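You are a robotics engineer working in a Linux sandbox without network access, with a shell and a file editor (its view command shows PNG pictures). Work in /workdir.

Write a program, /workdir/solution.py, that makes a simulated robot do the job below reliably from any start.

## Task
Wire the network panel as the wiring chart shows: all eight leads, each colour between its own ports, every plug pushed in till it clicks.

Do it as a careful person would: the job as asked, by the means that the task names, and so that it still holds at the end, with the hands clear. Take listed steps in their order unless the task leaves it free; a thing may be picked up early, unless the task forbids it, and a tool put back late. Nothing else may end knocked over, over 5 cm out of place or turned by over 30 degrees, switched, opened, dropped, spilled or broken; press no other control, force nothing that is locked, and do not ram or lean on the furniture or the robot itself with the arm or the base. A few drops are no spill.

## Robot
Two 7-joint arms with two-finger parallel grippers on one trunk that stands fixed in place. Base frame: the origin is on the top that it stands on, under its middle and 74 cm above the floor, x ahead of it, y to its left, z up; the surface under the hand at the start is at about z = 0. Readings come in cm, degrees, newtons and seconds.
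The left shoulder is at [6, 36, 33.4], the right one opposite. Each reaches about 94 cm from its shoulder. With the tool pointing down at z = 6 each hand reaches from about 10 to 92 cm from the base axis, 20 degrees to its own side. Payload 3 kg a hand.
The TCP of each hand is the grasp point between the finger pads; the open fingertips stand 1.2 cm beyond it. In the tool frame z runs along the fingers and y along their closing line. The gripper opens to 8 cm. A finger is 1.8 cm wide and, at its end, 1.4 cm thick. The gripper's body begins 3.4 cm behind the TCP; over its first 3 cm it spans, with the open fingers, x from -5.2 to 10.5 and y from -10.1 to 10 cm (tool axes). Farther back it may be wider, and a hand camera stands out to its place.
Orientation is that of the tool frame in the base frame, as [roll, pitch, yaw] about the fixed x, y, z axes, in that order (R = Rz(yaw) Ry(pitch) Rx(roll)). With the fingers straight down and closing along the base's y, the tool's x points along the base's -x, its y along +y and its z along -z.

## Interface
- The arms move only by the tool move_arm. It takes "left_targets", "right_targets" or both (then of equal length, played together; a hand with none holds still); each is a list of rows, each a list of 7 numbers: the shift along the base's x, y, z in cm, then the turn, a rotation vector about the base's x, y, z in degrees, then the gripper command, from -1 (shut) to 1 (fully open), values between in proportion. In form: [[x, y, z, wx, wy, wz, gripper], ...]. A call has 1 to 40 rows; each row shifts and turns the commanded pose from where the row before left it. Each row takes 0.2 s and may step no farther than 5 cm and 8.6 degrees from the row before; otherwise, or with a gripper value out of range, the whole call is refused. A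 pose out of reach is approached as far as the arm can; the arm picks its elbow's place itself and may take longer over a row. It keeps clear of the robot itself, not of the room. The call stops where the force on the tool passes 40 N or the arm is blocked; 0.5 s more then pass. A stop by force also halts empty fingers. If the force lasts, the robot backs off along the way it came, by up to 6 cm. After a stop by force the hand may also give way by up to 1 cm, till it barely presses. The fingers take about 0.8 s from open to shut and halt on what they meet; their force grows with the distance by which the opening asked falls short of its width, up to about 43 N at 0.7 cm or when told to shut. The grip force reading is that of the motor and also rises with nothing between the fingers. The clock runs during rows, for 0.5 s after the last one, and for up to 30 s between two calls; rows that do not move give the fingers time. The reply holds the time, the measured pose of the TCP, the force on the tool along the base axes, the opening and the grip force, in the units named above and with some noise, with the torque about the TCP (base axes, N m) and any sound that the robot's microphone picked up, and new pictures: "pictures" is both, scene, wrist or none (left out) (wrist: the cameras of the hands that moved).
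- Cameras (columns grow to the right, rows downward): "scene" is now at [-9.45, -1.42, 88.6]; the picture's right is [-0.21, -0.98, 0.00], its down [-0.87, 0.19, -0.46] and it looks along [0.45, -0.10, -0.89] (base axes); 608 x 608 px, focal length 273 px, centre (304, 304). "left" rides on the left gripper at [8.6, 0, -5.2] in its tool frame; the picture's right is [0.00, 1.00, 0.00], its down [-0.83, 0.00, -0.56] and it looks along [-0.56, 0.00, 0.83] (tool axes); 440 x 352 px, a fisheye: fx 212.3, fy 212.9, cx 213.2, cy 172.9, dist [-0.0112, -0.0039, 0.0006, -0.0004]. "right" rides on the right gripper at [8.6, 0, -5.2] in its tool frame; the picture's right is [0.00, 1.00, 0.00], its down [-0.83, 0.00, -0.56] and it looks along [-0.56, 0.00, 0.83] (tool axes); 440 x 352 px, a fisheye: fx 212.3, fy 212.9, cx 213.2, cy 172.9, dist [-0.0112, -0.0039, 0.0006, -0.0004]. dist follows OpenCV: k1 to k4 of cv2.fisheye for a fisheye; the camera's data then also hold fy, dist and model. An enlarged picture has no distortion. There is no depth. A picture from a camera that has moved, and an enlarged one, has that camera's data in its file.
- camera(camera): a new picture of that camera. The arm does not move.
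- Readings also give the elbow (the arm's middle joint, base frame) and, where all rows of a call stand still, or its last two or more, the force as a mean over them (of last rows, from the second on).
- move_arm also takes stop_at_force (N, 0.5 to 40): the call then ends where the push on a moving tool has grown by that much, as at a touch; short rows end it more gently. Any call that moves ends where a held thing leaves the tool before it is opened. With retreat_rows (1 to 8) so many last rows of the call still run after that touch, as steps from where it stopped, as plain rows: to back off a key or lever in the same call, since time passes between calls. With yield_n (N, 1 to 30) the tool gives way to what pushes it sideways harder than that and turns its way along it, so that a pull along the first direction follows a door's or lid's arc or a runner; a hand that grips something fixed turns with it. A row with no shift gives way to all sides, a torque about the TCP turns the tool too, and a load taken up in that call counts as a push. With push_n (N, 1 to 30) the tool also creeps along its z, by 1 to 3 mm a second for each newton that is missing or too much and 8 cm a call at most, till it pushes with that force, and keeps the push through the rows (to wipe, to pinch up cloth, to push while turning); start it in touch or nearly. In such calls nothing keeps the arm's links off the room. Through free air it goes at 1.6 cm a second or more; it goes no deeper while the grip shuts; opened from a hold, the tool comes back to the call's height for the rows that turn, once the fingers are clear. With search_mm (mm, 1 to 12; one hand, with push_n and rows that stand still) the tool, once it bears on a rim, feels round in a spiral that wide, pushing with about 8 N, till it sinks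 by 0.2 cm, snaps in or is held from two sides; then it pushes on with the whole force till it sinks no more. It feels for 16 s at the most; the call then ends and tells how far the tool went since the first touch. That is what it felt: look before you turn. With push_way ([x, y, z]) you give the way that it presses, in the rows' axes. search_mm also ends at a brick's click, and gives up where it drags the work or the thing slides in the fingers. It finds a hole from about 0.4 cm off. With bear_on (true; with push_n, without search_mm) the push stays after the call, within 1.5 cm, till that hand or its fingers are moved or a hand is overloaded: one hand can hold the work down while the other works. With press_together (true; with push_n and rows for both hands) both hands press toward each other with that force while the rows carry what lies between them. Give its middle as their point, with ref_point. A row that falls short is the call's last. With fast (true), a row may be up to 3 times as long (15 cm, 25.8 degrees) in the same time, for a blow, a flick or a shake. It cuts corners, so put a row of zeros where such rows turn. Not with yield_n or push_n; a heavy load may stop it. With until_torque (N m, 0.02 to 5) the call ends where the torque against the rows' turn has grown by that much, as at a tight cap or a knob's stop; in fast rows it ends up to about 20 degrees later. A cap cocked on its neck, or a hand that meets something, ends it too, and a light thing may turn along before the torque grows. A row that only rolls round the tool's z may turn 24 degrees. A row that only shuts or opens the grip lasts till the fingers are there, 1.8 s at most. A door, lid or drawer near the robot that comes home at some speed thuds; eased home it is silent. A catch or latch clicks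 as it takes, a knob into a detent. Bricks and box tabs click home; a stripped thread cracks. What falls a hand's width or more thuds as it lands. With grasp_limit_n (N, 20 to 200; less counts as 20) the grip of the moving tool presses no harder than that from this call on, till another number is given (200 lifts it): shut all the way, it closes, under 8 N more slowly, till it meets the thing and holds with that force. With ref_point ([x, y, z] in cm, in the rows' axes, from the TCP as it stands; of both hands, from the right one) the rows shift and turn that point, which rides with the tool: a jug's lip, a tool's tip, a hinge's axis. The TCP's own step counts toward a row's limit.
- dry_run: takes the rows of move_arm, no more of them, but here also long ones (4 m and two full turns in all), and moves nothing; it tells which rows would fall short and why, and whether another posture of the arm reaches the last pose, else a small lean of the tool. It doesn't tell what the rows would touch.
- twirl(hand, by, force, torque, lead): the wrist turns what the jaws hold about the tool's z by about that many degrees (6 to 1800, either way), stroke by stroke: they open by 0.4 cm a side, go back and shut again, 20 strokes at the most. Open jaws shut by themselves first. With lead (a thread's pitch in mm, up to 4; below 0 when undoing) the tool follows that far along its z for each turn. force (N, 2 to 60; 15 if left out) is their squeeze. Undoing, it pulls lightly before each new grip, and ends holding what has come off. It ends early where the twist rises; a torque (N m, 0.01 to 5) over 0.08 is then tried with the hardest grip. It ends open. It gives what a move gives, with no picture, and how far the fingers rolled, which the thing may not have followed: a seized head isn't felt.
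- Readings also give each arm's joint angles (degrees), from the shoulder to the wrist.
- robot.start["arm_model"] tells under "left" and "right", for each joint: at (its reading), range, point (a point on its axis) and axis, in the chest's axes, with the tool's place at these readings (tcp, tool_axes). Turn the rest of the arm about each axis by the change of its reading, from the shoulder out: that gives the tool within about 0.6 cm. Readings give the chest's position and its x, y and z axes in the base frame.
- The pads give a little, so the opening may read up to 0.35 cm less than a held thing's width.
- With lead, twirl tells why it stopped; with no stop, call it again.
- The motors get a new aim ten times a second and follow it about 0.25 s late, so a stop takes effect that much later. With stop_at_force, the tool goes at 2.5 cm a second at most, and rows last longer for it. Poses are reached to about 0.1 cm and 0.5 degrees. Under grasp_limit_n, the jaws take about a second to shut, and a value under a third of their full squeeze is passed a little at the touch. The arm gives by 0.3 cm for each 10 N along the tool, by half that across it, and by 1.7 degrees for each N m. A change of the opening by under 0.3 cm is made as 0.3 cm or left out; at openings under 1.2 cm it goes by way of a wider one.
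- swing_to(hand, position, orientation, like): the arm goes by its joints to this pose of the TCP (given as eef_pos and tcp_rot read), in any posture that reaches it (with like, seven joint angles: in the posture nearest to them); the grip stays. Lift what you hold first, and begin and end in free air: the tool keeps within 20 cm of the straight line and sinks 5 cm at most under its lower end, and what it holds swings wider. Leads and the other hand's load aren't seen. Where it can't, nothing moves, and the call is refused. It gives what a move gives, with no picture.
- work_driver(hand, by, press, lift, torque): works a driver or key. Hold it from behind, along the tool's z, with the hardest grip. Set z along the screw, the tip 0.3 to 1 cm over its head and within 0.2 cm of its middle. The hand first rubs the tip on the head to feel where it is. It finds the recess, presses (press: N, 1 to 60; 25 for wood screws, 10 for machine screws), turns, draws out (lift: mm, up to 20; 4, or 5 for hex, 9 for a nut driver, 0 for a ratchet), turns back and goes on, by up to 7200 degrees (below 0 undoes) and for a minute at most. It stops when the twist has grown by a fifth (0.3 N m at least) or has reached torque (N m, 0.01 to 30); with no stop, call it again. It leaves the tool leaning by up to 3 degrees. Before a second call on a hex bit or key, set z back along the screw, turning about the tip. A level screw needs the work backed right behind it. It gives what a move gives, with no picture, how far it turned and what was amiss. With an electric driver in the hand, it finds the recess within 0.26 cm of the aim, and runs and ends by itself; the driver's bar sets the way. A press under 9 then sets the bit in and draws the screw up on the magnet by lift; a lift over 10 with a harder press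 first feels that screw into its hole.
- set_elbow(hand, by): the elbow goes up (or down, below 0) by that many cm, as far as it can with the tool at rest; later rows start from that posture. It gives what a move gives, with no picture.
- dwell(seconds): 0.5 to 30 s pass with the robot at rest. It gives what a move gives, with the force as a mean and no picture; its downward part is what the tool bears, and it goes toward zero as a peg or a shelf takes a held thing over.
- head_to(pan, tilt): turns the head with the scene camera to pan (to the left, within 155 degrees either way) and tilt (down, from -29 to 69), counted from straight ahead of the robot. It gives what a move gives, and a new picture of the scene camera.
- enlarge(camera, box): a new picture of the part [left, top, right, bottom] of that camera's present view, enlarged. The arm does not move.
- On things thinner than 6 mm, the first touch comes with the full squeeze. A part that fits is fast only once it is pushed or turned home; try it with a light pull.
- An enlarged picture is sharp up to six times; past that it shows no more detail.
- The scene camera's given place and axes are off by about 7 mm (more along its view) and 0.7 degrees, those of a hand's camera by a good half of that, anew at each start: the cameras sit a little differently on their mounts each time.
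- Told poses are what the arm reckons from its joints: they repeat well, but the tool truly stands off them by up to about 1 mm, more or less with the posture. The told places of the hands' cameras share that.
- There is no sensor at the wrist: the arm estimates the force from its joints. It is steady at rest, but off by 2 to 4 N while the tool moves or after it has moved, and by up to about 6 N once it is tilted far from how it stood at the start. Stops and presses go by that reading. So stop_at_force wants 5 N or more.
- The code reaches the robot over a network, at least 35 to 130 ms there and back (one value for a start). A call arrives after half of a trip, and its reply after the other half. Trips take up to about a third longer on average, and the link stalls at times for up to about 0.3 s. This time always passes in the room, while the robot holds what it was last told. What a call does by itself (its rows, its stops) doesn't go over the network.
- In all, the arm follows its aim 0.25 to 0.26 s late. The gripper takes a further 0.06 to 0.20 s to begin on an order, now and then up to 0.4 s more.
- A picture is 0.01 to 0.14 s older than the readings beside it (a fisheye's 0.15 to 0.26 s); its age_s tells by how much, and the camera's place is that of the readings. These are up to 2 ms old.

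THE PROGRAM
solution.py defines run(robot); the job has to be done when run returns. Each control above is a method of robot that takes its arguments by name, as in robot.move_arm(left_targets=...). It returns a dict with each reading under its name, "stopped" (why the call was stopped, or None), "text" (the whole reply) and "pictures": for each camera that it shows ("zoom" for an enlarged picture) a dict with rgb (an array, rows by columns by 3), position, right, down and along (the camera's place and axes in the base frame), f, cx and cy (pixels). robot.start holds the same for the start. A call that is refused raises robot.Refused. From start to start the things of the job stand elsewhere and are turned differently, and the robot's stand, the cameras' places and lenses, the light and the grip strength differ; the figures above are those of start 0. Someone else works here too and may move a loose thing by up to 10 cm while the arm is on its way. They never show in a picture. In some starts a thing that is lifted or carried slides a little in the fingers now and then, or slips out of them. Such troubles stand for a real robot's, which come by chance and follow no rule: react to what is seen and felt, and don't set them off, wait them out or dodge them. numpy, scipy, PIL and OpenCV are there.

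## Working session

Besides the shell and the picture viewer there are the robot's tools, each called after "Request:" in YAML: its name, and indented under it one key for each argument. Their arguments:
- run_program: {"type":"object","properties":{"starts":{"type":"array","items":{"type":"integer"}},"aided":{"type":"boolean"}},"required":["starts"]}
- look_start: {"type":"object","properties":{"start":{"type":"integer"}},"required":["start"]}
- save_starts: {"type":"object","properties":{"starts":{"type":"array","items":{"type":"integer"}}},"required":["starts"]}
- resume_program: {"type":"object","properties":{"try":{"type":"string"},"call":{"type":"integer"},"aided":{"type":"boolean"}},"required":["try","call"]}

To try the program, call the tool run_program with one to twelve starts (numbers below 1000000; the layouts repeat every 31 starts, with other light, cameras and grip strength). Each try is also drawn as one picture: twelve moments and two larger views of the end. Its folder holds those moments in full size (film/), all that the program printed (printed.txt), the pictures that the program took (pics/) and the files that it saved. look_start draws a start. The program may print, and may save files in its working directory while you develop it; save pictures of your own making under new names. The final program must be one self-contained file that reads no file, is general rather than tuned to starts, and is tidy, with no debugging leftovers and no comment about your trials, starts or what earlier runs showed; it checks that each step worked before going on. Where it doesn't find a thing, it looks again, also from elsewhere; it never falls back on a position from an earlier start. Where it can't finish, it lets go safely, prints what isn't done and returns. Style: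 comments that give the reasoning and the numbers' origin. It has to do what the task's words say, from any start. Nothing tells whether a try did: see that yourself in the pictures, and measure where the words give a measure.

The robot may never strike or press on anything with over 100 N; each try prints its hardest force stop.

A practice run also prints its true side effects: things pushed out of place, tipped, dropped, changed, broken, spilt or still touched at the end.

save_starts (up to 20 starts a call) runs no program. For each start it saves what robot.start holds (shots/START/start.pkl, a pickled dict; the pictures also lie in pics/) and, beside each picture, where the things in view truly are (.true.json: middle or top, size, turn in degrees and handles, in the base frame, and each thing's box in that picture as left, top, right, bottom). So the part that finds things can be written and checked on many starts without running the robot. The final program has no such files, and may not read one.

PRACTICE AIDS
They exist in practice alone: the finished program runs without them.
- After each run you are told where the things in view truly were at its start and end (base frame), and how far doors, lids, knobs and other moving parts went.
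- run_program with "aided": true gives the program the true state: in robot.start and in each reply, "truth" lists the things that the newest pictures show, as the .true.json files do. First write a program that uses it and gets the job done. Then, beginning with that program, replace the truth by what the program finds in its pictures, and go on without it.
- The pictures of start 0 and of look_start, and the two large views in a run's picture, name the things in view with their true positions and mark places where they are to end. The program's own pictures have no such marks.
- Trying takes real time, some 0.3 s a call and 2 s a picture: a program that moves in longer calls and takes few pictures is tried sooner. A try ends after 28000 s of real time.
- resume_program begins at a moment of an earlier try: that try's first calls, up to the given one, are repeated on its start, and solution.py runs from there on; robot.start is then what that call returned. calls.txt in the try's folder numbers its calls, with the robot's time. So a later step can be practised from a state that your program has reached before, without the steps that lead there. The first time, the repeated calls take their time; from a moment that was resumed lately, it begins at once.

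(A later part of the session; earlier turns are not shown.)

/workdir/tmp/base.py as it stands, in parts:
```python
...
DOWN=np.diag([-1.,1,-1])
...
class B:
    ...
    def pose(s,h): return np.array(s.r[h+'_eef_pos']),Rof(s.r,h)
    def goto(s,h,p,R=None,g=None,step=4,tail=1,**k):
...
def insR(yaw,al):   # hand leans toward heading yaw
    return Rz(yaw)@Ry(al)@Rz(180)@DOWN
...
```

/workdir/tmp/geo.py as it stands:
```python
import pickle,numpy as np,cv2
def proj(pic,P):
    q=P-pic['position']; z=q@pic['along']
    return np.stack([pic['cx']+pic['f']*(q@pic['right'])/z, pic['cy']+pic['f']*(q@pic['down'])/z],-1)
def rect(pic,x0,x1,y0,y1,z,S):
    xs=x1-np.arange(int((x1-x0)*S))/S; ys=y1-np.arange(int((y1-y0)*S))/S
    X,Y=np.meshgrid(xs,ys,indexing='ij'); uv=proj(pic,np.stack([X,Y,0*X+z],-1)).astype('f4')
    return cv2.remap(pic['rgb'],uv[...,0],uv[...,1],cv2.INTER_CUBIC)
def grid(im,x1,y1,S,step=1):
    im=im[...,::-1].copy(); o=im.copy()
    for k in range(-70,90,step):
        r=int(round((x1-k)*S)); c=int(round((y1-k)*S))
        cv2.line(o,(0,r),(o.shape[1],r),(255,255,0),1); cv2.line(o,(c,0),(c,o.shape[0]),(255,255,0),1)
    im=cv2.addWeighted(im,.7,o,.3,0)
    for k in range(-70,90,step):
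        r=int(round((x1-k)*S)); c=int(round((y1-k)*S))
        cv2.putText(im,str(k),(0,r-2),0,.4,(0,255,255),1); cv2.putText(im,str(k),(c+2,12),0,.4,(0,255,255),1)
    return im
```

View /workdir/tmp/a.png

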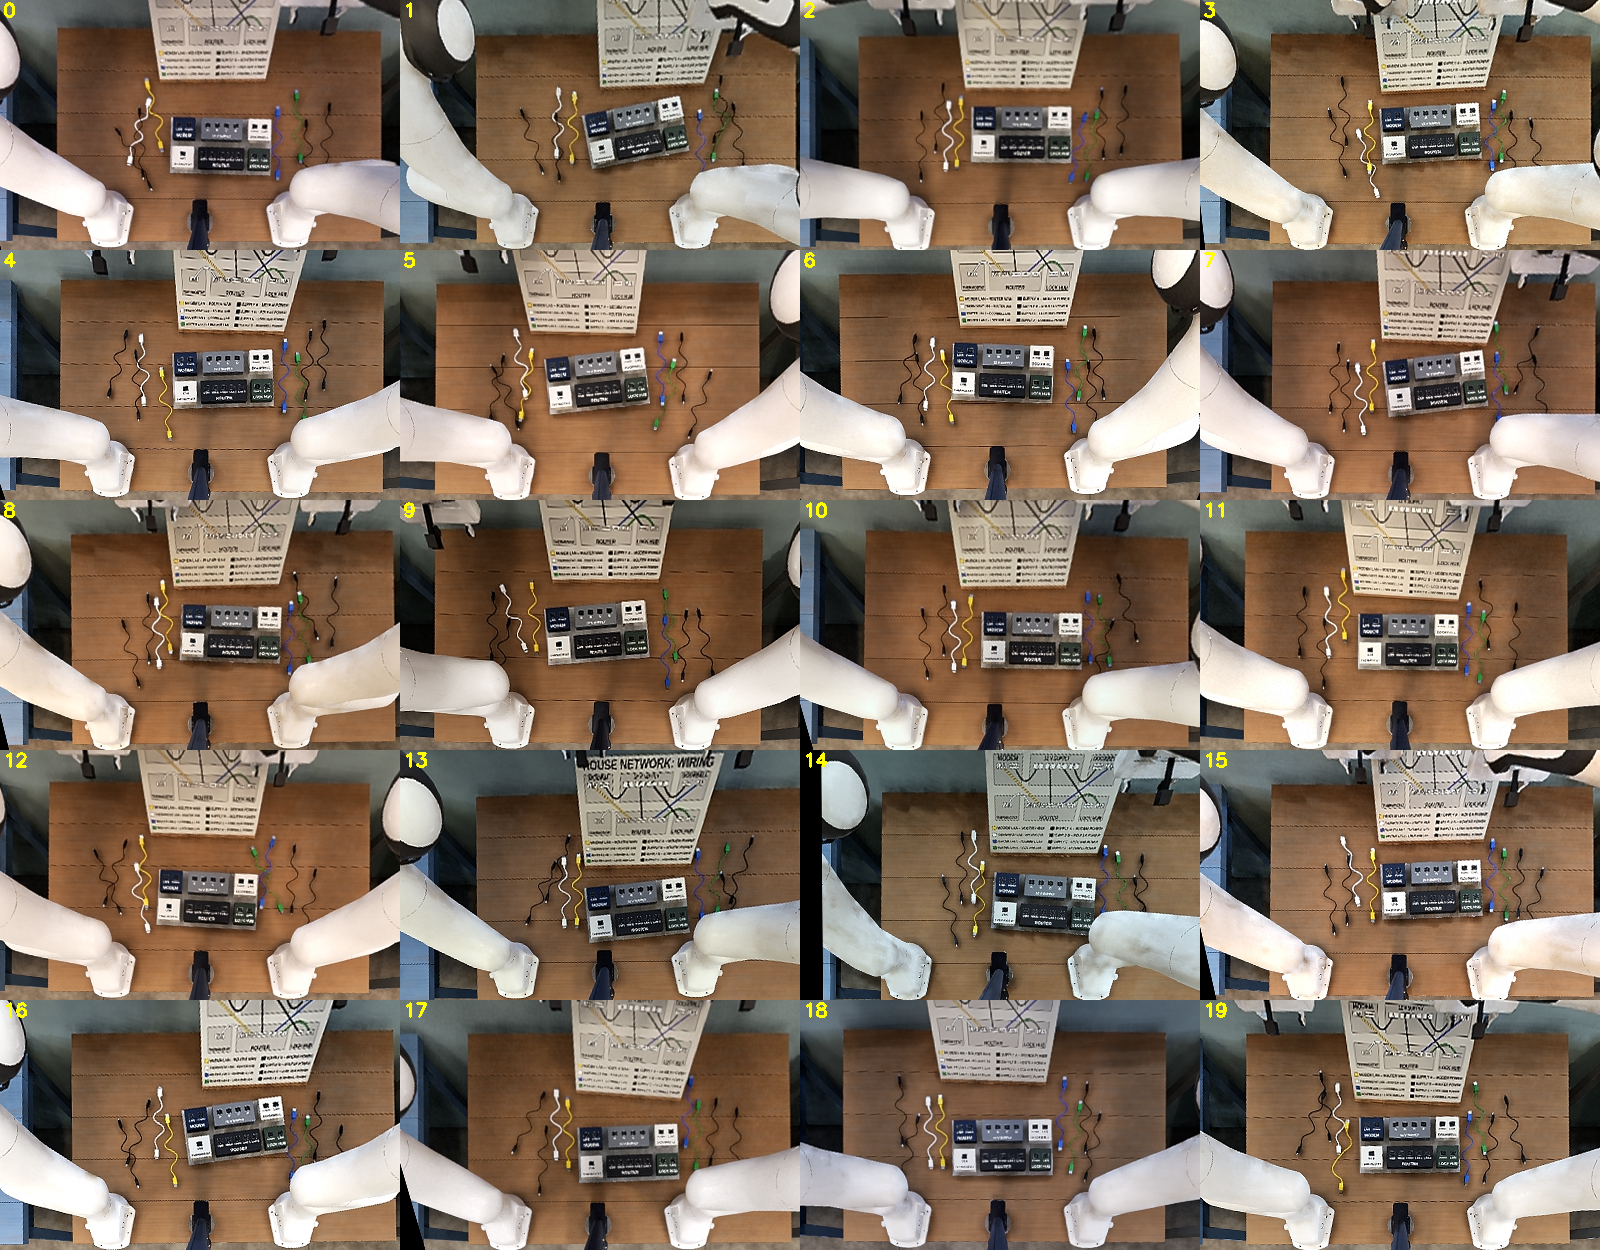

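View /workdir/tmp/b.png

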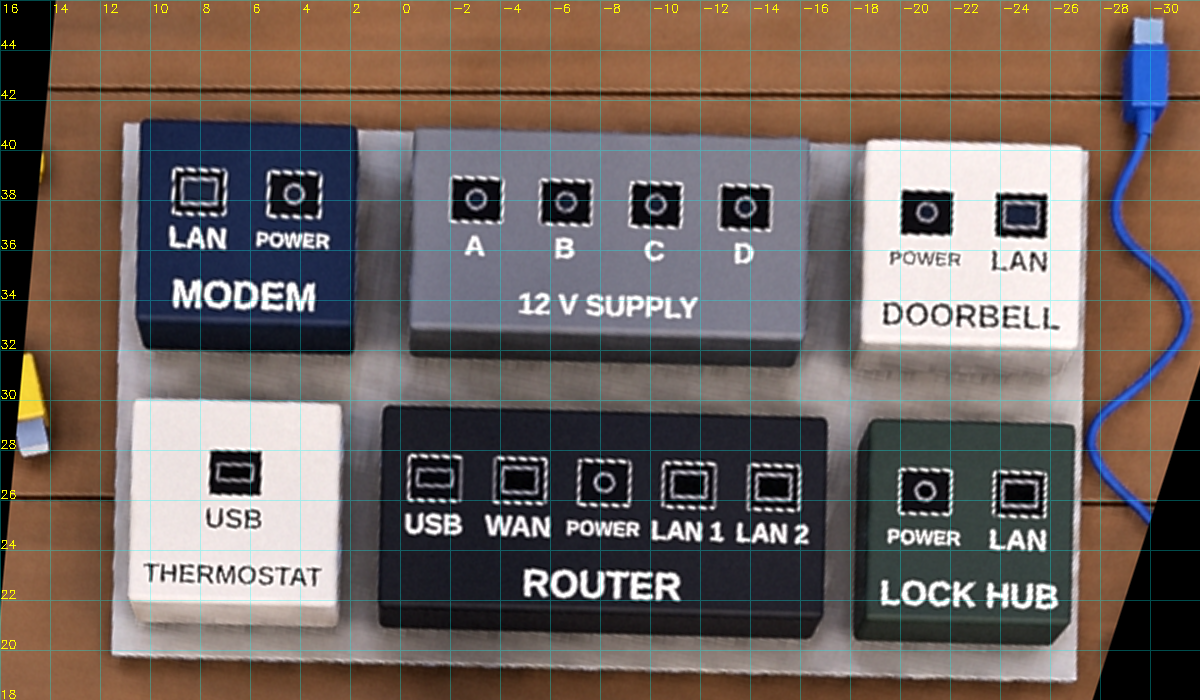

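```bash
cd /workdir; cat > tmp/pf.py <<'E'
import sys; sys.path.insert(0,'tmp')
from geo import *
DEV=[(6.0,14.1,10.3,18.9,.15),(6.0,14.1,-7.9,7.9,.5),(6.0,14.1,-18.9,-10.3,1),(-5,3,10.7,18.9,1),(-5,3,-8.9,8.9,.15),(-5,3,-18.9,-10.7,.25)]
def find(pic):
    S=3; x1,y1=70,55
    im=rect(pic,0,70,-55,55,3.4,S).astype('f4'); g=np.log(im.mean(2)+20); red=(im[...,0]-im[...,2])/(im.sum(2)+30)
    F=np.dstack([g,red*5]); best=[]
    t=(np.arange(-24*S,24*S+1))/S; a,b=np.meshgrid(-t[8*S:-8*S],-t,indexing='ij')
    for yaw in np.arange(-24,24.1,1):
        c,s=np.cos(np.radians(yaw)),np.sin(np.radians(yaw)); u=c*a+s*b+4.5; v=-s*a+c*b
        T=np.zeros(a.shape+(2,),'f4'); T[...]=(np.log(.4*230+20),.2*5)
        T[(u>-6.5)&(u<14.3)&(abs(v)<19.4)]=(np.log(.65*230+20),0)
        for u0,u1,v0,v1,k in DEV: T[(u>u0)&(u<u1)&(v>v0)&(v<v1)]=(np.log(k*230+20),0)
        r=cv2.matchTemplate(F,T,cv2.TM_CCOEFF_NORMED); i,j=np.unravel_index(r.argmax(),r.shape)
        best.append((r.max(),x1-(i+16*S)/S-4.5*c,y1-(j+24*S)/S-4.5*s,yaw))
    return max(best)
if __name__=='__main__':
    out=[]
    for n in range(20):
        s=pickle.load(open(f'shots/{n}/start.pkl','rb')); b=find(s['pictures']['scene']); out.append(b[1:]); print(n,np.round(b,2))
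    np.save('tmp/panels.npy',out)
    print(s['arm_model']['left']); print(list(s))
E
python tmp/pf.py
```

```text
0 [ 0.74 26.17 -7.92 -1.  ]
1 [  0.74  31.58 -14.53  11.  ]
2 [ 0.78 30.83 -8.08  1.  ]
3 [  0.66  30.84 -11.57   3.  ]
4 [ 0.69 32.5  -8.75  1.  ]
5 [ 0.77 31.86  0.86  6.  ]
6 [ 0.72 35.5  -0.59 -1.  ]
7 [  0.72  30.86 -13.8    6.  ]
8 [  0.68  31.17 -11.59  -1.  ]
9 [ 0.76 31.18  1.02  4.  ]
10 [  0.73  28.17 -12.25  -1.  ]
11 [ 0.74 27.83 -3.    0.  ]
12 [ 0.75 24.84 -2.43 -3.  ]
13 [  0.71  20.86 -14.47   6.  ]
14 [  0.62  23.51 -16.35  -4.  ]
15 [  0.66  28.5  -12.16   2.  ]
16 [  0.7   32.21 -13.96   8.  ]
17 [  0.76  23.5  -10.82   2.  ]
18 [ 0.73 25.5  -0.75  1.  ]
19 [ 0.67 26.5  -3.75  1.  ]
{'at': [3.14, -0.08, 0.16, 131.13, -0.01, 48.96, 3.3], 'range': [[-164.0, 164.0], [-99.0, 99.0], [-164.0, 164.0], [6.0, 174.0], [-164.0, 164.0], [-33.0, 179.0], [-209.0, 119.0]], 'point': [[6.0, 36.0, 0.0], [6.0, 36.0, 0.0], [5.95, 36.0, 31.6], [14.19, 35.53, 31.62], [48.51, 33.55, 12.62], [48.51, 33.55, 12.62], [57.3, 33.05, 1.92]], 'axis': [[0.0, 0.0, -1.0], [0.0547, 0.9985, 0.0], [0.0015, -0.0001, -1.0], [0.0574, 0.9984, 0.0], [-0.7529, 0.0433, 0.6567], [0.0575, 0.9983, 0.0001], [0.0001, -0.0001, 1.0]], 'slides': [False, False, False, False, False, False, False], 'tcp': [57.29, 33.05, -8.08], 'tool_axes': [[-1.0, -0.0001, 0.0002], [-0.0001, 1.0, 0.0001], [-0.0001, 0.0001, -1.0]]}
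['stopped', 'text', 'clock', 'left_eef_pos', 'left_tcp_rot', 'left_ft_force', 'left_wrist_torque', 'left_opening', 'left_grip_force', 'left_joint angles', 'left_elbow', 'right_eef_pos', 'right_tcp_rot', 'right_ft_force', 'right_wrist_torque', 'right_opening', 'right_grip_force', 'right_joint angles', 'right_elbow', 'chest position', 'chest axes', 'head pan, tilt', 'pictures', 'arm_model']
```

```bash
cd /workdir; cp tmp/base.py solution.py; cat >> solution.py <<'E'
def rows(b,h,poses,g=0):
    p0,R0=b.pose(h); out=[]
    for p,R in poses:
        out.append(list(np.array(p)-p0)+list(np.degrees(Rot.from_matrix(R@R0.T).as_rotvec()))+[g]); p0,R0=np.array(p),R
    return out
def run(robot):
    b=B(robot); h='right'
    b.goto('left',[40,55,35],DOWN)
    b.goto(h,[46,-36,30],DOWN); b.goto(h,[46,-36,18],insR(-90,30)); print(b.r['right_joint angles'])
    first=True
    for name,yaw,al,z,ys in [('ins',0,30,5.3,[-36,-32,-28,-24,-20,-10,0,10,20]),('wait',-90,15,11,[-52,-46,-40,-34,-28,-20,0])]:
        print(name,ys)
        for x in [18,20,22,25,28,32,47]:
            line=''
            for y in ys:
                R=insR(yaw,al)
                r=robot.dry_run(right_targets=rows(b,h,[([max(x,30),y,18],R),([x,y,z+7],R),([x,y,z],R)]))
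                t=r['text']
                if first or (x,y) in[(18,-36),(22,-28),(18,0)]: print(x,y,t, {k:v for k,v in r.items() if k not in('text','pictures')} if first else ''); first=False
                line+=' '+('ok' if 'short' not in t else '--')
            print(x,line)
E
```

```text
(no output)
```

Request:
run_program:
  starts: [13]

```text
start 13: the program ran to its end; ended at 20 s after 115 calls; force stops 0; side effects: none; picture: runs/011_start13/film.png
truly, at the start (base frame, cm): yellow network lead middle [33.2, 10.6, 0.2]; yellow network plug middle [20.8, 11.0, 0.7], turned -92.0 degrees; yellow network plug middle [45.6, 10.2, 0.7], turned -92.0 degrees; white usb lead middle [33.0, 16.1, 0.2]; white usb plug middle [20.8, 16.1, 0.5], turned -90.0 degrees; white usb plug middle [45.2, 16.1, 0.5], turned -90.0 degrees; black power lead middle [32.9, 25.5, 0.2]; black power plug middle [21.8, 30.7, 0.6], turned -115.0 degrees; black power plug middle [43.9, 20.1, 0.6], turned -116.0 degrees; black power lead middle [42.3, 18.2, 0.2]; black power plug middle [30.9, 23.0, 0.6], turned -106.0 degrees; black power plug middle [53.9, 14.6, 0.6], turned -112.0 degrees; blue network lead middle [34.5, -37.7, 0.2]; blue network plug middle [22.2, -38.3, 0.7], turned -87.0 degrees; blue network plug middle [46.9, -37.1, 0.7], turned -87.0 degrees; green network lead middle [36.7, -44.8, 0.3]
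truly, at the end (base frame, cm): yellow network lead middle [33.2, 10.6, 0.2]; yellow network plug middle [20.8, 11.0, 0.7], turned -92.0 degrees; yellow network plug middle [45.6, 10.2, 0.7], turned -92.0 degrees; white usb lead middle [33.0, 16.1, 0.2]; white usb plug middle [20.8, 16.1, 0.5], turned -90.0 degrees; white usb plug middle [45.2, 16.1, 0.5], turned -90.0 degrees; black power lead middle [32.9, 25.5, 0.2]; black power plug middle [21.8, 30.7, 0.6], turned -115.0 degrees; black power plug middle [43.9, 20.1, 0.6], turned -116.0 degrees; black power lead middle [42.3, 18.2, 0.2]; black power plug middle [30.9, 23.0, 0.6], turned -106.0 degrees; black power plug middle [53.9, 14.6, 0.6], turned -112.0 degrees; blue network lead middle [34.5, -37.7, 0.2]; blue network plug middle [22.2, -38.3, 0.7], turned -87.0 degrees; blue network plug middle [46.9, -37.1, 0.7], turned -87.0 degrees; green network lead middle [36.7, -44.8, 0.3]
3.6 left [39.96, 55.09, 35.0] [-179.9, 0.0, -179.9] op 8.0 F [0.3, -1.2, 0.8] None []
5.0 right [45.99, -36.05, 30.03] [-180.0, 0.1, 180.0] op 8.0 F [0.2, 0.5, 0.1] None []
8.2 right [45.97, -36.09, 18.05] [180.0, 29.8, -90.1] op 8.0 F [0.2, 0.5, -1.2] None []
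[27.8, -7.4, -37.2, 151.5, 36.2, 45.6, -127.2]
ins [-36, -32, -28, -24, -20, -10, 0, 10, 20]
18 -36 right hand would fall short: row 2, 3 (row 2: the arm would meet the robot's body; short by 4.3 cm and 0.0 degrees; no clear posture reaches the last pose from here; it does with the tool turned by [0.0, 15.0, 0.0] degrees about the base axes) {'stopped': None, 'right hand would fall short': "row 2, 3 (row 2: the arm would meet the robot's body; short by 4.3 cm and 0.0 degrees; no clear posture reaches the last pose from here; it does with the tool turned by [0.0, 15.0, 0.0] degrees about the base axes)"}
18 0 every row is in reach 
18  -- -- -- ok ok ok ok ok ok
20  -- -- ok ok ok ok ok ok ok
22 -28 every row is in reach 
22  -- ok ok ok ok ok ok ok ok
25  ok ok ok ok ok ok ok ok ok
28  ok ok ok ok ok ok ok ok ok
32  ok ok ok ok ok ok ok ok ok
47  ok ok ok ok ok ok ok ok ok
wait [-52, -46, -40, -34, -28, -20, 0]
18 0 every row is in reach 
18  -- -- -- -- -- -- ok
20  ok -- -- -- -- -- ok
22 -28 right hand would fall short: row 1, 2, 3 (row 1: joint 4 at its end (1 is at the shoulder); short by 2.1 cm and 2.0 degrees; no clear posture reaches the last pose from here; it does with the tool turned by [-11.0, 10.0, 3.0] degrees about the base axes) 
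22  ok -- -- -- -- -- ok
25  ok -- -- -- -- -- ok
28  ok ok -- -- -- -- ok
32  ok ok ok ok ok ok ok
47  ok ok ok ok ok ok ok
```

```bash
cd /workdir; mkdir -p src; cat > src/a_base.py <<'E'
"""Wire the network panel."""
import cv2
import numpy as np
from scipy.optimize import least_squares
from scipy.spatial.transform import Rotation

HANDS = ("left", "right")
SIDE = {"left": 1, "right": -1}
OTHER = {"left": "right", "right": "left"}
UP = np.array([0.0, 0.0, 1.0])

# The panel, in its own frame: origin at the router's POWER port, u toward the
# rear, v to the left. All lengths in this file are in cm.
TOP = 3.4  # height of the devices' tops, which the ports are flush with
PORTS = {
    "MODEM LAN": (11.2, 16.5, "lan"), "MODEM POWER": (11.2, 12.7, "power"),
    "SUPPLY A": (11.2, 5.4, "power"), "SUPPLY B": (11.2, 1.8, "power"),
    "SUPPLY C": (11.2, -1.8, "power"), "SUPPLY D": (11.2, -5.4, "power"),
    "DOORBELL POWER": (11.2, -12.7, "power"), "DOORBELL LAN": (11.2, -16.5, "lan"),
    "THERMOSTAT USB": (0, 14.8, "usb"), "ROUTER USB": (0, 6.8, "usb"),
    "ROUTER WAN": (0, 3.4, "lan"), "ROUTER POWER": (0, 0, "power"),
    "ROUTER LAN 1": (0, -3.4, "lan"), "ROUTER LAN 2": (0, -6.8, "lan"),
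    "LOCK HUB POWER": (0, -12.9, "power"), "LOCK HUB LAN": (0, -16.7, "lan"),
}
# The devices' tops: u from, u to, v from, v to, brightness (1 is white).
DEVICES = [(6.0, 14.1, 10.3, 18.9, 0.15), (6.0, 14.1, -7.9, 7.9, 0.5), (6.0, 14.1, -18.9, -10.3, 1.0),
           (-5.0, 3.0, 10.7, 18.9, 1.0), (-5.0, 3.0, -8.9, 8.9, 0.15), (-5.0, 3.0, -18.9, -10.7, 0.25)]


# ---------------------------------------------------------------- geometry

def turn(vector):
    """The rotation matrix of a rotation vector in degrees."""
    return cv2.Rodrigues(np.radians(np.asarray(vector, float)))[0]


def turn_between(a, b):
    """The rotation vector in degrees, about the base's axes, that takes frame a to frame b."""
    return np.degrees(Rotation.from_matrix(b @ a.T).as_rotvec())


def about_z(degrees):
    return turn([0, 0, degrees])


def unit(v):
    return v / np.linalg.norm(v)


def wrap(degrees, period=360):
    return (degrees + period / 2) % period - period / 2


def heading_of(v):
    return np.degrees(np.arctan2(v[1], v[0]))


def tool_frame(heading, lean=0.0):
    """Fingers down, the camera on the side of `heading`, the wrist leaning that way by `lean`."""
    return about_z(heading) @ turn([0, lean, 0]) @ np.diag([1.0, -1.0, -1.0])


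class Pose:
    """A rigid frame: origin p, axes in the columns of R."""

    def __init__(self, p, R):
        self.p, self.R = np.array(p, float), np.array(R, float)

    def __matmul__(self, other):
        return Pose(self.p + self.R @ other.p, self.R @ other.R)

    def inverse(self):
        return Pose(-self.R.T @ self.p, self.R.T)

    def outward(self, points):
        return np.asarray(points, float) @ self.R.T + self.p

    def inward(self, points):
        return (np.asarray(points, float) - self.p) @ self.R

    def shifted(self, by):
        return Pose(self.p + by, self.R)

    def nudged(self, x):
        """Shifted by x[:3] and turned by x[3:] (degrees), both in its own axes."""
        return self @ Pose(x[:3], turn(x[3:6]))


class View:
    """An undistorted picture and the camera that took it."""

    def __init__(self, picture):
        self.rgb = picture["rgb"]
        self.f, self.centre = picture["f"], np.array([picture["cx"], picture["cy"]], float)
        self.camera = self.told = camera_of(picture)

    def project(self, points):
        q = self.camera.inward(points)
        return self.centre + self.f * q[..., :2] / np.maximum(q[..., 2:], 1e-3)

    def ray(self, pixel):
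        return unit(self.camera.R @ np.append((pixel - self.centre) / self.f, 1.0))

    def holds(self, pixels, margin=0):
        return ((pixels >= margin) & (pixels <= np.array(self.rgb.shape[1::-1]) - 1 - margin)).all(-1)

    def sample(self, image, points):
        uv = self.project(points).astype(np.float32)
        return cv2.remap(image, uv[..., 0], uv[..., 1], cv2.INTER_LINEAR, borderMode=cv2.BORDER_CONSTANT)


def camera_of(picture):
    axes = np.column_stack([picture["right"], picture["down"], picture["along"]])
    return Pose(picture["position"], Rotation.from_matrix(axes).as_matrix())


def level_grid(frame, u_range, v_range, per_cm):
    """Points on a frame's u-v plane, laid out as the pixels of a picture (rows: u, columns: v)."""
    u, v = (np.arange(round(a * per_cm), round(b * per_cm) + 1) / per_cm for a, b in (u_range, v_range))
    u, v = np.meshgrid(u, v, indexing="ij")
    return frame.outward(np.dstack([u, v, 0 * u]))


# ---------------------------------------------------------------- the robot

class Rig:
    """The robot, with absolute poses and calibrated hand cameras."""

    def __init__(self, robot):
        self.robot, self.reply = robot, robot.start
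        pictures = robot.start["pictures"]
        self.lens = {name: pictures[name] for name in HANDS + ("scene",)}
        self.mount = {h: self.pose(h).inverse() @ camera_of(pictures[h]) for h in HANDS}
        self.camera_error = {name: np.zeros(6) for name in self.lens}
        self.opening = {h: self.width(h) for h in HANDS}  # as last commanded
        self.sounds = []

    def pose(self, hand):
        angles = self.reply[hand + "_tcp_rot"]
        return Pose(self.reply[hand + "_eef_pos"], Rotation.from_euler("xyz", angles, degrees=True).as_matrix())

    def width(self, hand):
        return self.reply[hand + "_opening"]

    def call(self, control, **arguments):
        reply = getattr(self.robot, control)(**arguments)
        self.reply = {**self.reply, **reply}
        self.sounds += [line for line in reply["text"].splitlines() if line.startswith("heard")]
        return reply

    def rows(self, paths, step=4.5, turn_step=8.0):
        """Rows of move_arm that lead the hands through their lists of poses, in step with each other."""
        rows = {h: [] for h in paths}
        at = {h: self.pose(h) for h in paths}
        for goals in zip(*paths.values()):
            legs = {h: np.append(g.p - at[h].p, turn_between(at[h].R, g.R)) for h, g in zip(paths, goals)}
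            count = 1 + int(max(max(np.linalg.norm(d[:3]) / step, np.linalg.norm(d[3:]) / turn_step)
                                for d in legs.values()))
            for h, goal in zip(paths, goals):
                rows[h] += [[*map(float, legs[h] / count), self.opening[h] / 4 - 1]] * count
                at[h] = goal
        return rows

    def still(self, hand, count):
        return [[0.0] * 6 + [self.opening[hand] / 4 - 1]] * count

    def move(self, paths, step=4.5, **options):
        """Plays the paths; tells whether the hands arrived (an arm out of reach falls short silently)."""
        rows = {h: r + self.still(h, 1) for h, r in self.rows(paths, step).items()}
        for first in range(0, len(next(iter(rows.values()))), 40):
            if self.call("move_arm", **{h + "_targets": r[first:first + 40] for h, r in rows.items()},
                         **options)["stopped"]:
                return False
        return all(self.is_at(h, path[-1]) for h, path in paths.items())

    def is_at(self, hand, goal, cm=0.5, degrees=2.5):
        now = self.pose(hand)
        return np.linalg.norm(now.p - goal.p) < cm and np.linalg.norm(turn_between(now.R, goal.R)) < degrees

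    def reaches(self, paths):
        rows = self.rows(paths, step=400, turn_step=179)
        return "short" not in self.robot.dry_run(**{h + "_targets": r for h, r in rows.items()})["text"]

    def grip(self, hand, opening):
        self.opening[hand] = opening
        self.call("move_arm", **{hand + "_targets": self.still(hand, 3)})
        return self.width(hand)

    def look(self, name, point, radius):
        """An enlarged picture of the ball of that radius around a point."""
        lens = self.lens[name]
        camera = camera_of(lens) if name == "scene" else self.pose(name) @ self.mount[name]
        q = camera.nudged(self.camera_error[name]).inward(point)
        if name == "scene":
            offset, half = q[:2] / q[2], radius / q[2]
        else:  # a fisheye's picture is proportional to the angle off its axis
            off_axis = max(np.hypot(q[0], q[1]), 1e-6)
            offset = q[:2] / off_axis * np.arctan2(off_axis, q[2])
            half = np.arctan(radius / np.linalg.norm(q))
        size = np.array(lens["rgb"].shape[1::-1])
        half = min(half * lens["f"], size.min() / 2)
        middle = np.clip([lens["cx"], lens["cy"]] + offset * lens["f"], half, size - half)
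        box = [int(round(c)) for c in (*(middle - half), *(middle + half))]
        view = View(self.call("enlarge", camera=name, box=box)["pictures"]["zoom"])
        view.camera = view.told.nudged(self.camera_error[name])
        return view

    def aimed_at(self, hand, point, distance, R):
        """The hand's pose, turned as R, that has the point on its camera's axis."""
        return Pose(point - R @ self.mount[hand].outward([0, 0, distance]), R)
E
cat > src/b_panel.py <<'E'


# ---------------------------------------------------------------- finding the panel

def find_panel(view):
    """The panel's frame, good to about a centimetre, by the pattern of its light and dark devices."""
    per_cm, middle = 3, np.array([4.5, 0, 0])
    grid = level_grid(Pose([0, 0, TOP], np.eye(3)), (0, 75), (-60, 60), per_cm)
    rgb = view.sample(view.rgb, grid).astype(np.float32)
    # Two channels: log brightness, and redness, which sets the wooden table apart.
    seen = np.dstack([np.log(rgb.mean(2) + 20), 5 * (rgb[..., 0] - rgb[..., 2]) / (rgb.sum(2) + 30)])
    best_score, best = 0.5, None
    for yaw in range(-30, 31):
        u, v, _ = level_grid(Pose(middle, about_z(-yaw)), (-16, 16), (-24, 24), per_cm).transpose(2, 0, 1)
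        pattern = np.full(u.shape + (2,), (np.log(112), 1.0), np.float32)
        for u0, u1, v0, v1, brightness in [(-6.5, 14.3, -19.4, 19.4, 0.65)] + DEVICES:
            pattern[(u > u0) & (u < u1) & (v > v0) & (v < v1)] = (np.log(230 * brightness + 20), 0)
        _, score, _, (column, row) = cv2.minMaxLoc(cv2.matchTemplate(seen, pattern, cv2.TM_CCOEFF_NORMED))
        if score > best_score:
            centre = grid[row + 16 * per_cm, column + 24 * per_cm]
            best_score, best = score, Pose(centre - about_z(yaw) @ middle, about_z(yaw))
    return best


def port_frame(panel, name):
    return panel @ Pose([*PORTS[name][:2], 0], np.eye(3))


def port_pattern(kind, per_cm):
    """A port's two bright outlines, and a mask of the dark frame that they bound."""
    u, v, _ = level_grid(Pose(np.zeros(3), np.eye(3)), (-1.2, 1.2), (-1.2, 1.2), per_cm).transpose(2, 0, 1)

    def box(along_u, along_v):
        return np.maximum(abs(u) - along_u / 2, abs(v) - along_v / 2)
    outer = box(1.8, 2.1)
    inner = {"lan": box(1.05, 1.4), "usb": box(0.68, 1.45), "power": np.hypot(u, v) - 0.38}[kind]
    lines = np.exp(-(outer / 0.07) ** 2) + np.exp(-(inner / 0.07) ** 2)
    return lines.astype(np.float32), ((outer < 0.06) & (inner > -0.06)).astype(np.float32)


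def find_port(view, panel, name, reach):
    """The pixel of a port's middle, sought within `reach` of where the panel's frame puts it."""
    per_cm, frame = 25, port_frame(panel, name)
    span = (-1.2 - reach, 1.2 + reach)
    if not view.holds(view.project(level_grid(frame, (-1, 1), (-1, 1), 1))).all():
        return None
    grid = level_grid(frame, span, span, per_cm)
    patch = view.sample(cv2.cvtColor(view.rgb, cv2.COLOR_RGB2GRAY), grid).astype(np.float32)
    lines, mask = port_pattern(PORTS[name][2], per_cm)
    score = np.nan_to_num(cv2.matchTemplate(patch, lines, cv2.TM_CCOEFF_NORMED, mask=mask), posinf=0, neginf=0)
    _, best, _, (j, i) = cv2.minMaxLoc(score)
    if best < 0.55 or not (0 < i < len(score) - 1 and 0 < j < len(score) - 1):
        return None

    def summit(a, b, c):
        return 0.5 * (a - c) / (a - 2 * b + c - 1e-9)
    shift = np.array([i + summit(*score[i - 1:i + 2, j]), j + summit(*score[i, j - 1:j + 2])])
    return view.project(frame.outward([*(shift - (len(score) - 1) / 2) / per_cm, 0]))


def adjust(views, panel):
    """The camera's error on its mount and the panel's frame that explain the ports in all views.

    Returns them with the number of ports that agree to 0.1 cm. The priors are the
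    stated errors of the mount (0.4 cm, 0.4 degrees) against 0.03 cm for a sighting."""
    x = np.zeros(10)

    def apply(x):
        for view in views:
            view.camera = view.told.nudged(x[:6])
        return panel.nudged([*x[6:9], 0, 0, x[9]])

    def misses(x):
        frame = apply(x)
        out = []
        for view, name, pixel in sightings:
            point = port_frame(frame, name).p
            out += list((view.project(point) - pixel) / view.f * np.linalg.norm(point - view.camera.p))
        return np.concatenate([out, x[:6] * 0.03 / 0.4, [x[8] * 0.3], x[[6, 7, 9]] * 0.003])

    for reach in (1.6, 0.8, 0.32):
        frame = apply(x)
        sightings = [(view, name, find_port(view, frame, name, reach)) for view in views for name in PORTS]
        sightings = [s for s in sightings if s[2] is not None]
        x = least_squares(misses, x, loss="cauchy", f_scale=reach / 4).x
    agreeing = int((np.hypot(*misses(x)[:2 * len(sightings)].reshape(-1, 2).T) < 0.1).sum())
    return x[:6], apply(x), agreeing
E
cat > src/x1.py <<'E'


import pickle
def park(h): return Pose([42, 52*SIDE[h], 32], tool_frame(90*SIDE[h]))
def calib(rig, LOG):
    rig.move({h: [park(h)] for h in HANDS})
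    v = rig.look('scene', [35, 0, 0], 55); panel = find_panel(v); LOG['scene'] = v
    out = {}
    for h in HANDS:
        s = SIDE[h]; views = []
        for head, lean, u, vv, d in [(150, -15, 8, 0, 25), (90, -5, 6, 8, 22), (0, 15, 6, 9, 21), (0, -22, 6, 0, 26), (0, 15, 6, -9, 21)]:
            P = panel.outward([u, s*vv, 0]); R = panel.R @ tool_frame(s*head, lean)
            ok = rig.move({h: [rig.aimed_at(h, P, d, R)]})
            if not ok: print('not at', h, head, rig.reply['stopped'])
            views.append(rig.look(h, P, 13))
        e, fr, n = adjust(views, panel); rig.camera_error[h] = e; out[h] = fr
        print(h, e.round(2), fr.p.round(2), round(heading_of(fr.R[:, 0]), 2), n)
        LOG[h] = views
        rig.move({h: [rig.pose(h).shifted([0, 0, 10]), park(h)]})
    return out
def plugs(truth, colour):
    return [t for t in truth if t['name'].startswith(colour) and t['name'].endswith('plug')]
def run(robot):
    rig = Rig(robot); LOG = {'hang': []}; T = robot.start['truth']; print(T[1])
    panel = calib(rig, LOG)
    h = 'left'; p0 = rig.pose(h).p
    for i in range(8): rig.call('move_arm', left_targets=[[.02, 0, 0, 0, 0, 0, 1]]); print((rig.pose(h).p-p0).round(2), end=' ')
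    for k, colour in enumerate(['yellow', 'white', 'black', 'blue']):
        X = 'right' if colour == 'blue' else 'left'; Y = OTHER[X]; s = SIDE[X]
        rig.look('scene', [38, 28*s, 0], 26)
        T2 = rig.reply['truth']; ps = plugs(T2, colour)[:2]
        t = max(ps, key=lambda t: t['middle'][0]); head = wrap(t['turn']+90, 180)
        P = np.array([*t['middle'][:2], 1.4]) - .6*about_z(head)[:, 0]; R = tool_frame(head)
        rig.opening[X] = 3.0
        rig.move({X: [Pose(P+[0, 0, 9], R)]}); LOG[colour+'_table'] = rig.look(X, P, 5)
        rig.move({X: [Pose(P, R)]}, step=2); print(colour, 'w', rig.grip(X, 0))
        S = np.array([44, 36*s, 0.])
        rig.move({X: [Pose(P+[-6, 0, 20], R), Pose(P+[-6, 0, 34], R), Pose(S+[0, 4*s, 37], tool_frame(90*s, 15))]})
        P = S+[0, 0, 15]; views = []
        rig.opening[Y] = 4
        for dh, lean, d in [(0, 10, 24), (30, 15, 16), (-30, 15, 16), (0, 30, 14)]:
            ok = rig.move({Y: [rig.aimed_at(Y, P, d, tool_frame(-90*s+dh, lean))]})
            if not ok: print('not at', Y, dh, rig.reply['stopped'])
            views.append(rig.look(Y, P, 9 if d > 20 else 6))
        views.append(rig.look(X, P, 7)); tr = plugs(rig.reply['truth'], colour)
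        views.append(rig.look('scene', P+[0, 0, 10], 22))
        print([(t['middle'], t.get('turn')) for t in tr][:4])
        LOG['hang'].append((colour, views, tr, rig.pose(X)))
        rig.move({Y: [rig.pose(Y).shifted([0, -10*s, 15]), park(Y)]})
        R = tool_frame(0); y = (48+3*k)*s if colour != 'blue' else -58
        rig.move({X: [Pose([36, y, 26], R), Pose([56, y, 3], R)]}); rig.grip(X, 4)
        rig.move({X: [Pose([56, y, 20], R), park(X)]})
    pickle.dump(flat(LOG), open('log.pkl', 'wb'))
def flat(o):
    if isinstance(o, (View, Pose)): return {'_': type(o).__name__, **{k: flat(v) for k, v in o.__dict__.items()}}
    if isinstance(o, dict): return {k: flat(v) for k, v in o.items()}
    if isinstance(o, (list, tuple)): return [flat(v) for v in o]
    return o
E
python - <<'E'
import json; t=json.load(open('/workdir/shots/0/pics/000_scene.true.json')); print(type(t)); print(str(t)[:700])
E
```

```text
<class 'dict'>
{'time_s': 0.0, 'things': [{'name': 'yellow network lead', 'centre': [42.9, 17.8, 0.2], 'corners': [[32.9, 16.1, 0.7], [32.9, 16.1, 0.7], [52.9, 20.4, 0.7], [52.9, 20.4, 0.7]], 'top_z': 0.7, 'box': [214, 277, 231, 321]}, {'name': 'yellow network plug', 'centre': [30.8, 15.6, 0.7], 'size': [1.5, 1.3, 4.8], 'yaw': -78.0, 'tilt': 90, 'foot_top_z': [0.0, 1.3], 'box': [228, 320, 235, 333]}, {'name': 'yellow network plug', 'centre': [55.0, 20.9, 0.7], 'size': [1.5, 1.3, 4.8], 'yaw': -78.0, 'tilt': 90, 'foot_top_z': [0.0, 1.3], 'box': [209, 267, 215, 277]}, {'name': 'white usb lead', 'centre': [36.7, 24.4, 0.3], 'corners': [[27.1, 27.4, 0.5], [46.1, 21.1, 0.5], [46.1, 21.1, 0.5], [27.1, 27.4, 0.5]]
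```

```bash
cd /workdir; sed -i "s/t\['middle'\]/t['centre']/g; s/t\['turn'\]/t['yaw']/; s/t.get('turn')/t.get('yaw'), t.get('tilt')/" src/x1.py; sed -i "s/T = robot.start\['truth'\]; print(T\[1\])/T = robot.start['truth']; print(type(T))/" src/x1.py; cat src/a_base.py src/b_panel.py src/x1.py > solution.py; python -c "import solution"
```

```text
(no output)
```

Request:
run_program:
  starts: [2]
  aided: true

```text
start 2: the program ran to its end; ended at 199 s after 112 calls; force stops 0; side effects: none; picture: runs/012_start2/film.png
truly, at the start (base frame, cm): yellow network lead middle [38.0, 16.5, 0.2]; yellow network plug middle [25.6, 17.4, 0.7], turned -94.0 degrees; yellow network plug middle [50.3, 15.6, 0.7], turned -94.0 degrees; white usb lead middle [37.1, 21.2, 0.2]; white usb plug middle [24.8, 21.9, 0.5], turned -93.0 degrees; white usb plug middle [49.2, 20.5, 0.5], turned -93.0 degrees; black power lead middle [44.4, 24.4, 0.2]; black power plug middle [32.3, 25.9, 0.6], turned -97.0 degrees; black power plug middle [56.5, 22.8, 0.6], turned -97.0 degrees; black power lead middle [33.1, 31.7, 0.2]; black power plug middle [20.8, 31.9, 0.6], turned -91.0 degrees; black power plug middle [45.2, 31.4, 0.6], turned -91.0 degrees; blue network lead middle [31.6, -31.0, 0.3]; blue network plug middle [19.6, -28.1, 0.7], turned -103.0 degrees; blue network plug middle [43.7, -33.8, 0.7], turned -103.0 degrees; green network lead middle [32.3, -36.4, 0.2]
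truly, at the end (base frame, cm): yellow network lead middle [44.2, 47.1, 0.6]; yellow network plug middle [32.2, 44.2, 0.7], turned -66.0 degrees; yellow network plug middle [56.3, 47.3, 1.1], turned -92.0 degrees; white usb lead middle [45.9, 51.7, 0.6]; white usb plug middle [36.3, 45.6, 0.7], turned -39.0 degrees; white usb plug middle [56.9, 51.2, 0.9], turned -106.0 degrees; black power lead middle [44.3, 50.9, 1.0]; black power plug middle [32.8, 46.2, 0.7], turned -60.0 degrees; black power plug middle [56.0, 54.0, 1.1], turned -77.0 degrees; black power lead middle [33.1, 31.7, 0.2]; black power plug middle [20.8, 31.9, 0.6], turned -91.0 degrees; black power plug middle [45.2, 31.4, 0.6], turned -91.0 degrees; blue network lead middle [44.3, -60.9, 0.6]; blue network plug middle [32.4, -64.3, 0.7], turned -69.0 degrees; blue network plug middle [56.2, -58.3, 1.1], turned -76.0 degrees; green network lead middle [32.3, -36.4, 0.2]
<class 'list'>
left [0. 0. 0. 0. 0. 0.] [30.5  -7.92  3.4 ] -1.0 0
right [ 0.    0.01 -0.03  0.01 -0.27 -0.09] [32.23 -8.66  3.4 ] -1.2 10
[ 0.11 -0.02 -0.01] [ 0.1  -0.02 -0.01] [ 0.1  -0.02 -0.01] [ 0.1  -0.02 -0.01] [ 0.1  -0.02 -0.01] [ 0.21 -0.01  0.  ] [ 0.2  -0.01  0.  ] [ 0.2  -0.01  0.  ] yellow w 1.4
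[([44.6, 36.6, 13.8], -2.0, 5), ([43.9, 40.4, 36.0], 0.0, 75)]
white w 1.52
[([44.7, 36.5, 14.0], -6.0, 5), ([44.1, 40.4, 35.9], 0.0, 75)]
black w 1.06
[([44.5, 36.4, 14.0], -3.0, 4), ([44.0, 40.5, 36.1], -1.0, 75), ([20.8, 31.9, 0.6], -91.0, 90), ([45.2, 31.4, 0.6], -91.0, 90)]
blue w 1.4
[([44.4, -36.3, 14.3], -177.0, 5), ([44.1, -40.3, 36.2], -180.0, 75)]
```

```bash
cd /workdir; cat > tmp/dev.py <<'E'
import sys, pickle, glob, importlib, numpy as np, cv2
sys.path.insert(0,'/workdir')
import types
S=types.ModuleType('S'); src=''.join(open(f).read() for f in sorted(glob.glob('/workdir/src/[a-w]_*.py'))); open('/workdir/tmp/lib.py','w').write(src)
sys.path.insert(0,'/workdir/tmp'); import lib as S
from lib import *
def unflat(o):
    if isinstance(o,dict):
        d={k:unflat(v) for k,v in o.items() if k!='_'}
        if '_' in o:
            c=getattr(S,o['_']); x=c.__new__(c); x.__dict__.update(d); return x
        return d
    if isinstance(o,list): return [unflat(v) for v in o]
    return o
def load(f): return unflat(pickle.load(open(f,'rb')))
def tile(ims,cols,cell,out='/workdir/tmp/a.png'):
    o=[]
    for im in ims:
        s=cell/max(im.shape[:2]); im=cv2.resize(im,None,fx=s,fy=s,interpolation=cv2.INTER_AREA if s<1 else cv2.INTER_CUBIC)
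        c=np.zeros((cell,cell,3),'u1'); c[:im.shape[0],:im.shape[1]]=im[:cell,:cell]; o.append(c)
    while len(o)%cols: o.append(0*o[0])
    cv2.imwrite(out,np.vstack([np.hstack(o[i:i+cols]) for i in range(0,len(o),cols)])[...,::-1])
E
cat > tmp/t1.py <<'E'
from dev import *
L=load('runs/012_start2/log.pkl')
p=find_panel(L['scene']); print(p.p,heading_of(p.R[:,0]))
ims=[]
for v in [L['scene']]+L['left']+L['right']:
    im=v.rgb.copy()
    for n in PORTS: cv2.circle(im,tuple(v.project(port_frame(p,n).p).astype(int).tolist()),3,(255,0,0),-1)
    ims.append(im)
tile(ims,4,400)
E
python tmp/t1.py
```

```text
[30.50068537 -7.92146417  3.4       ] -1.0
```

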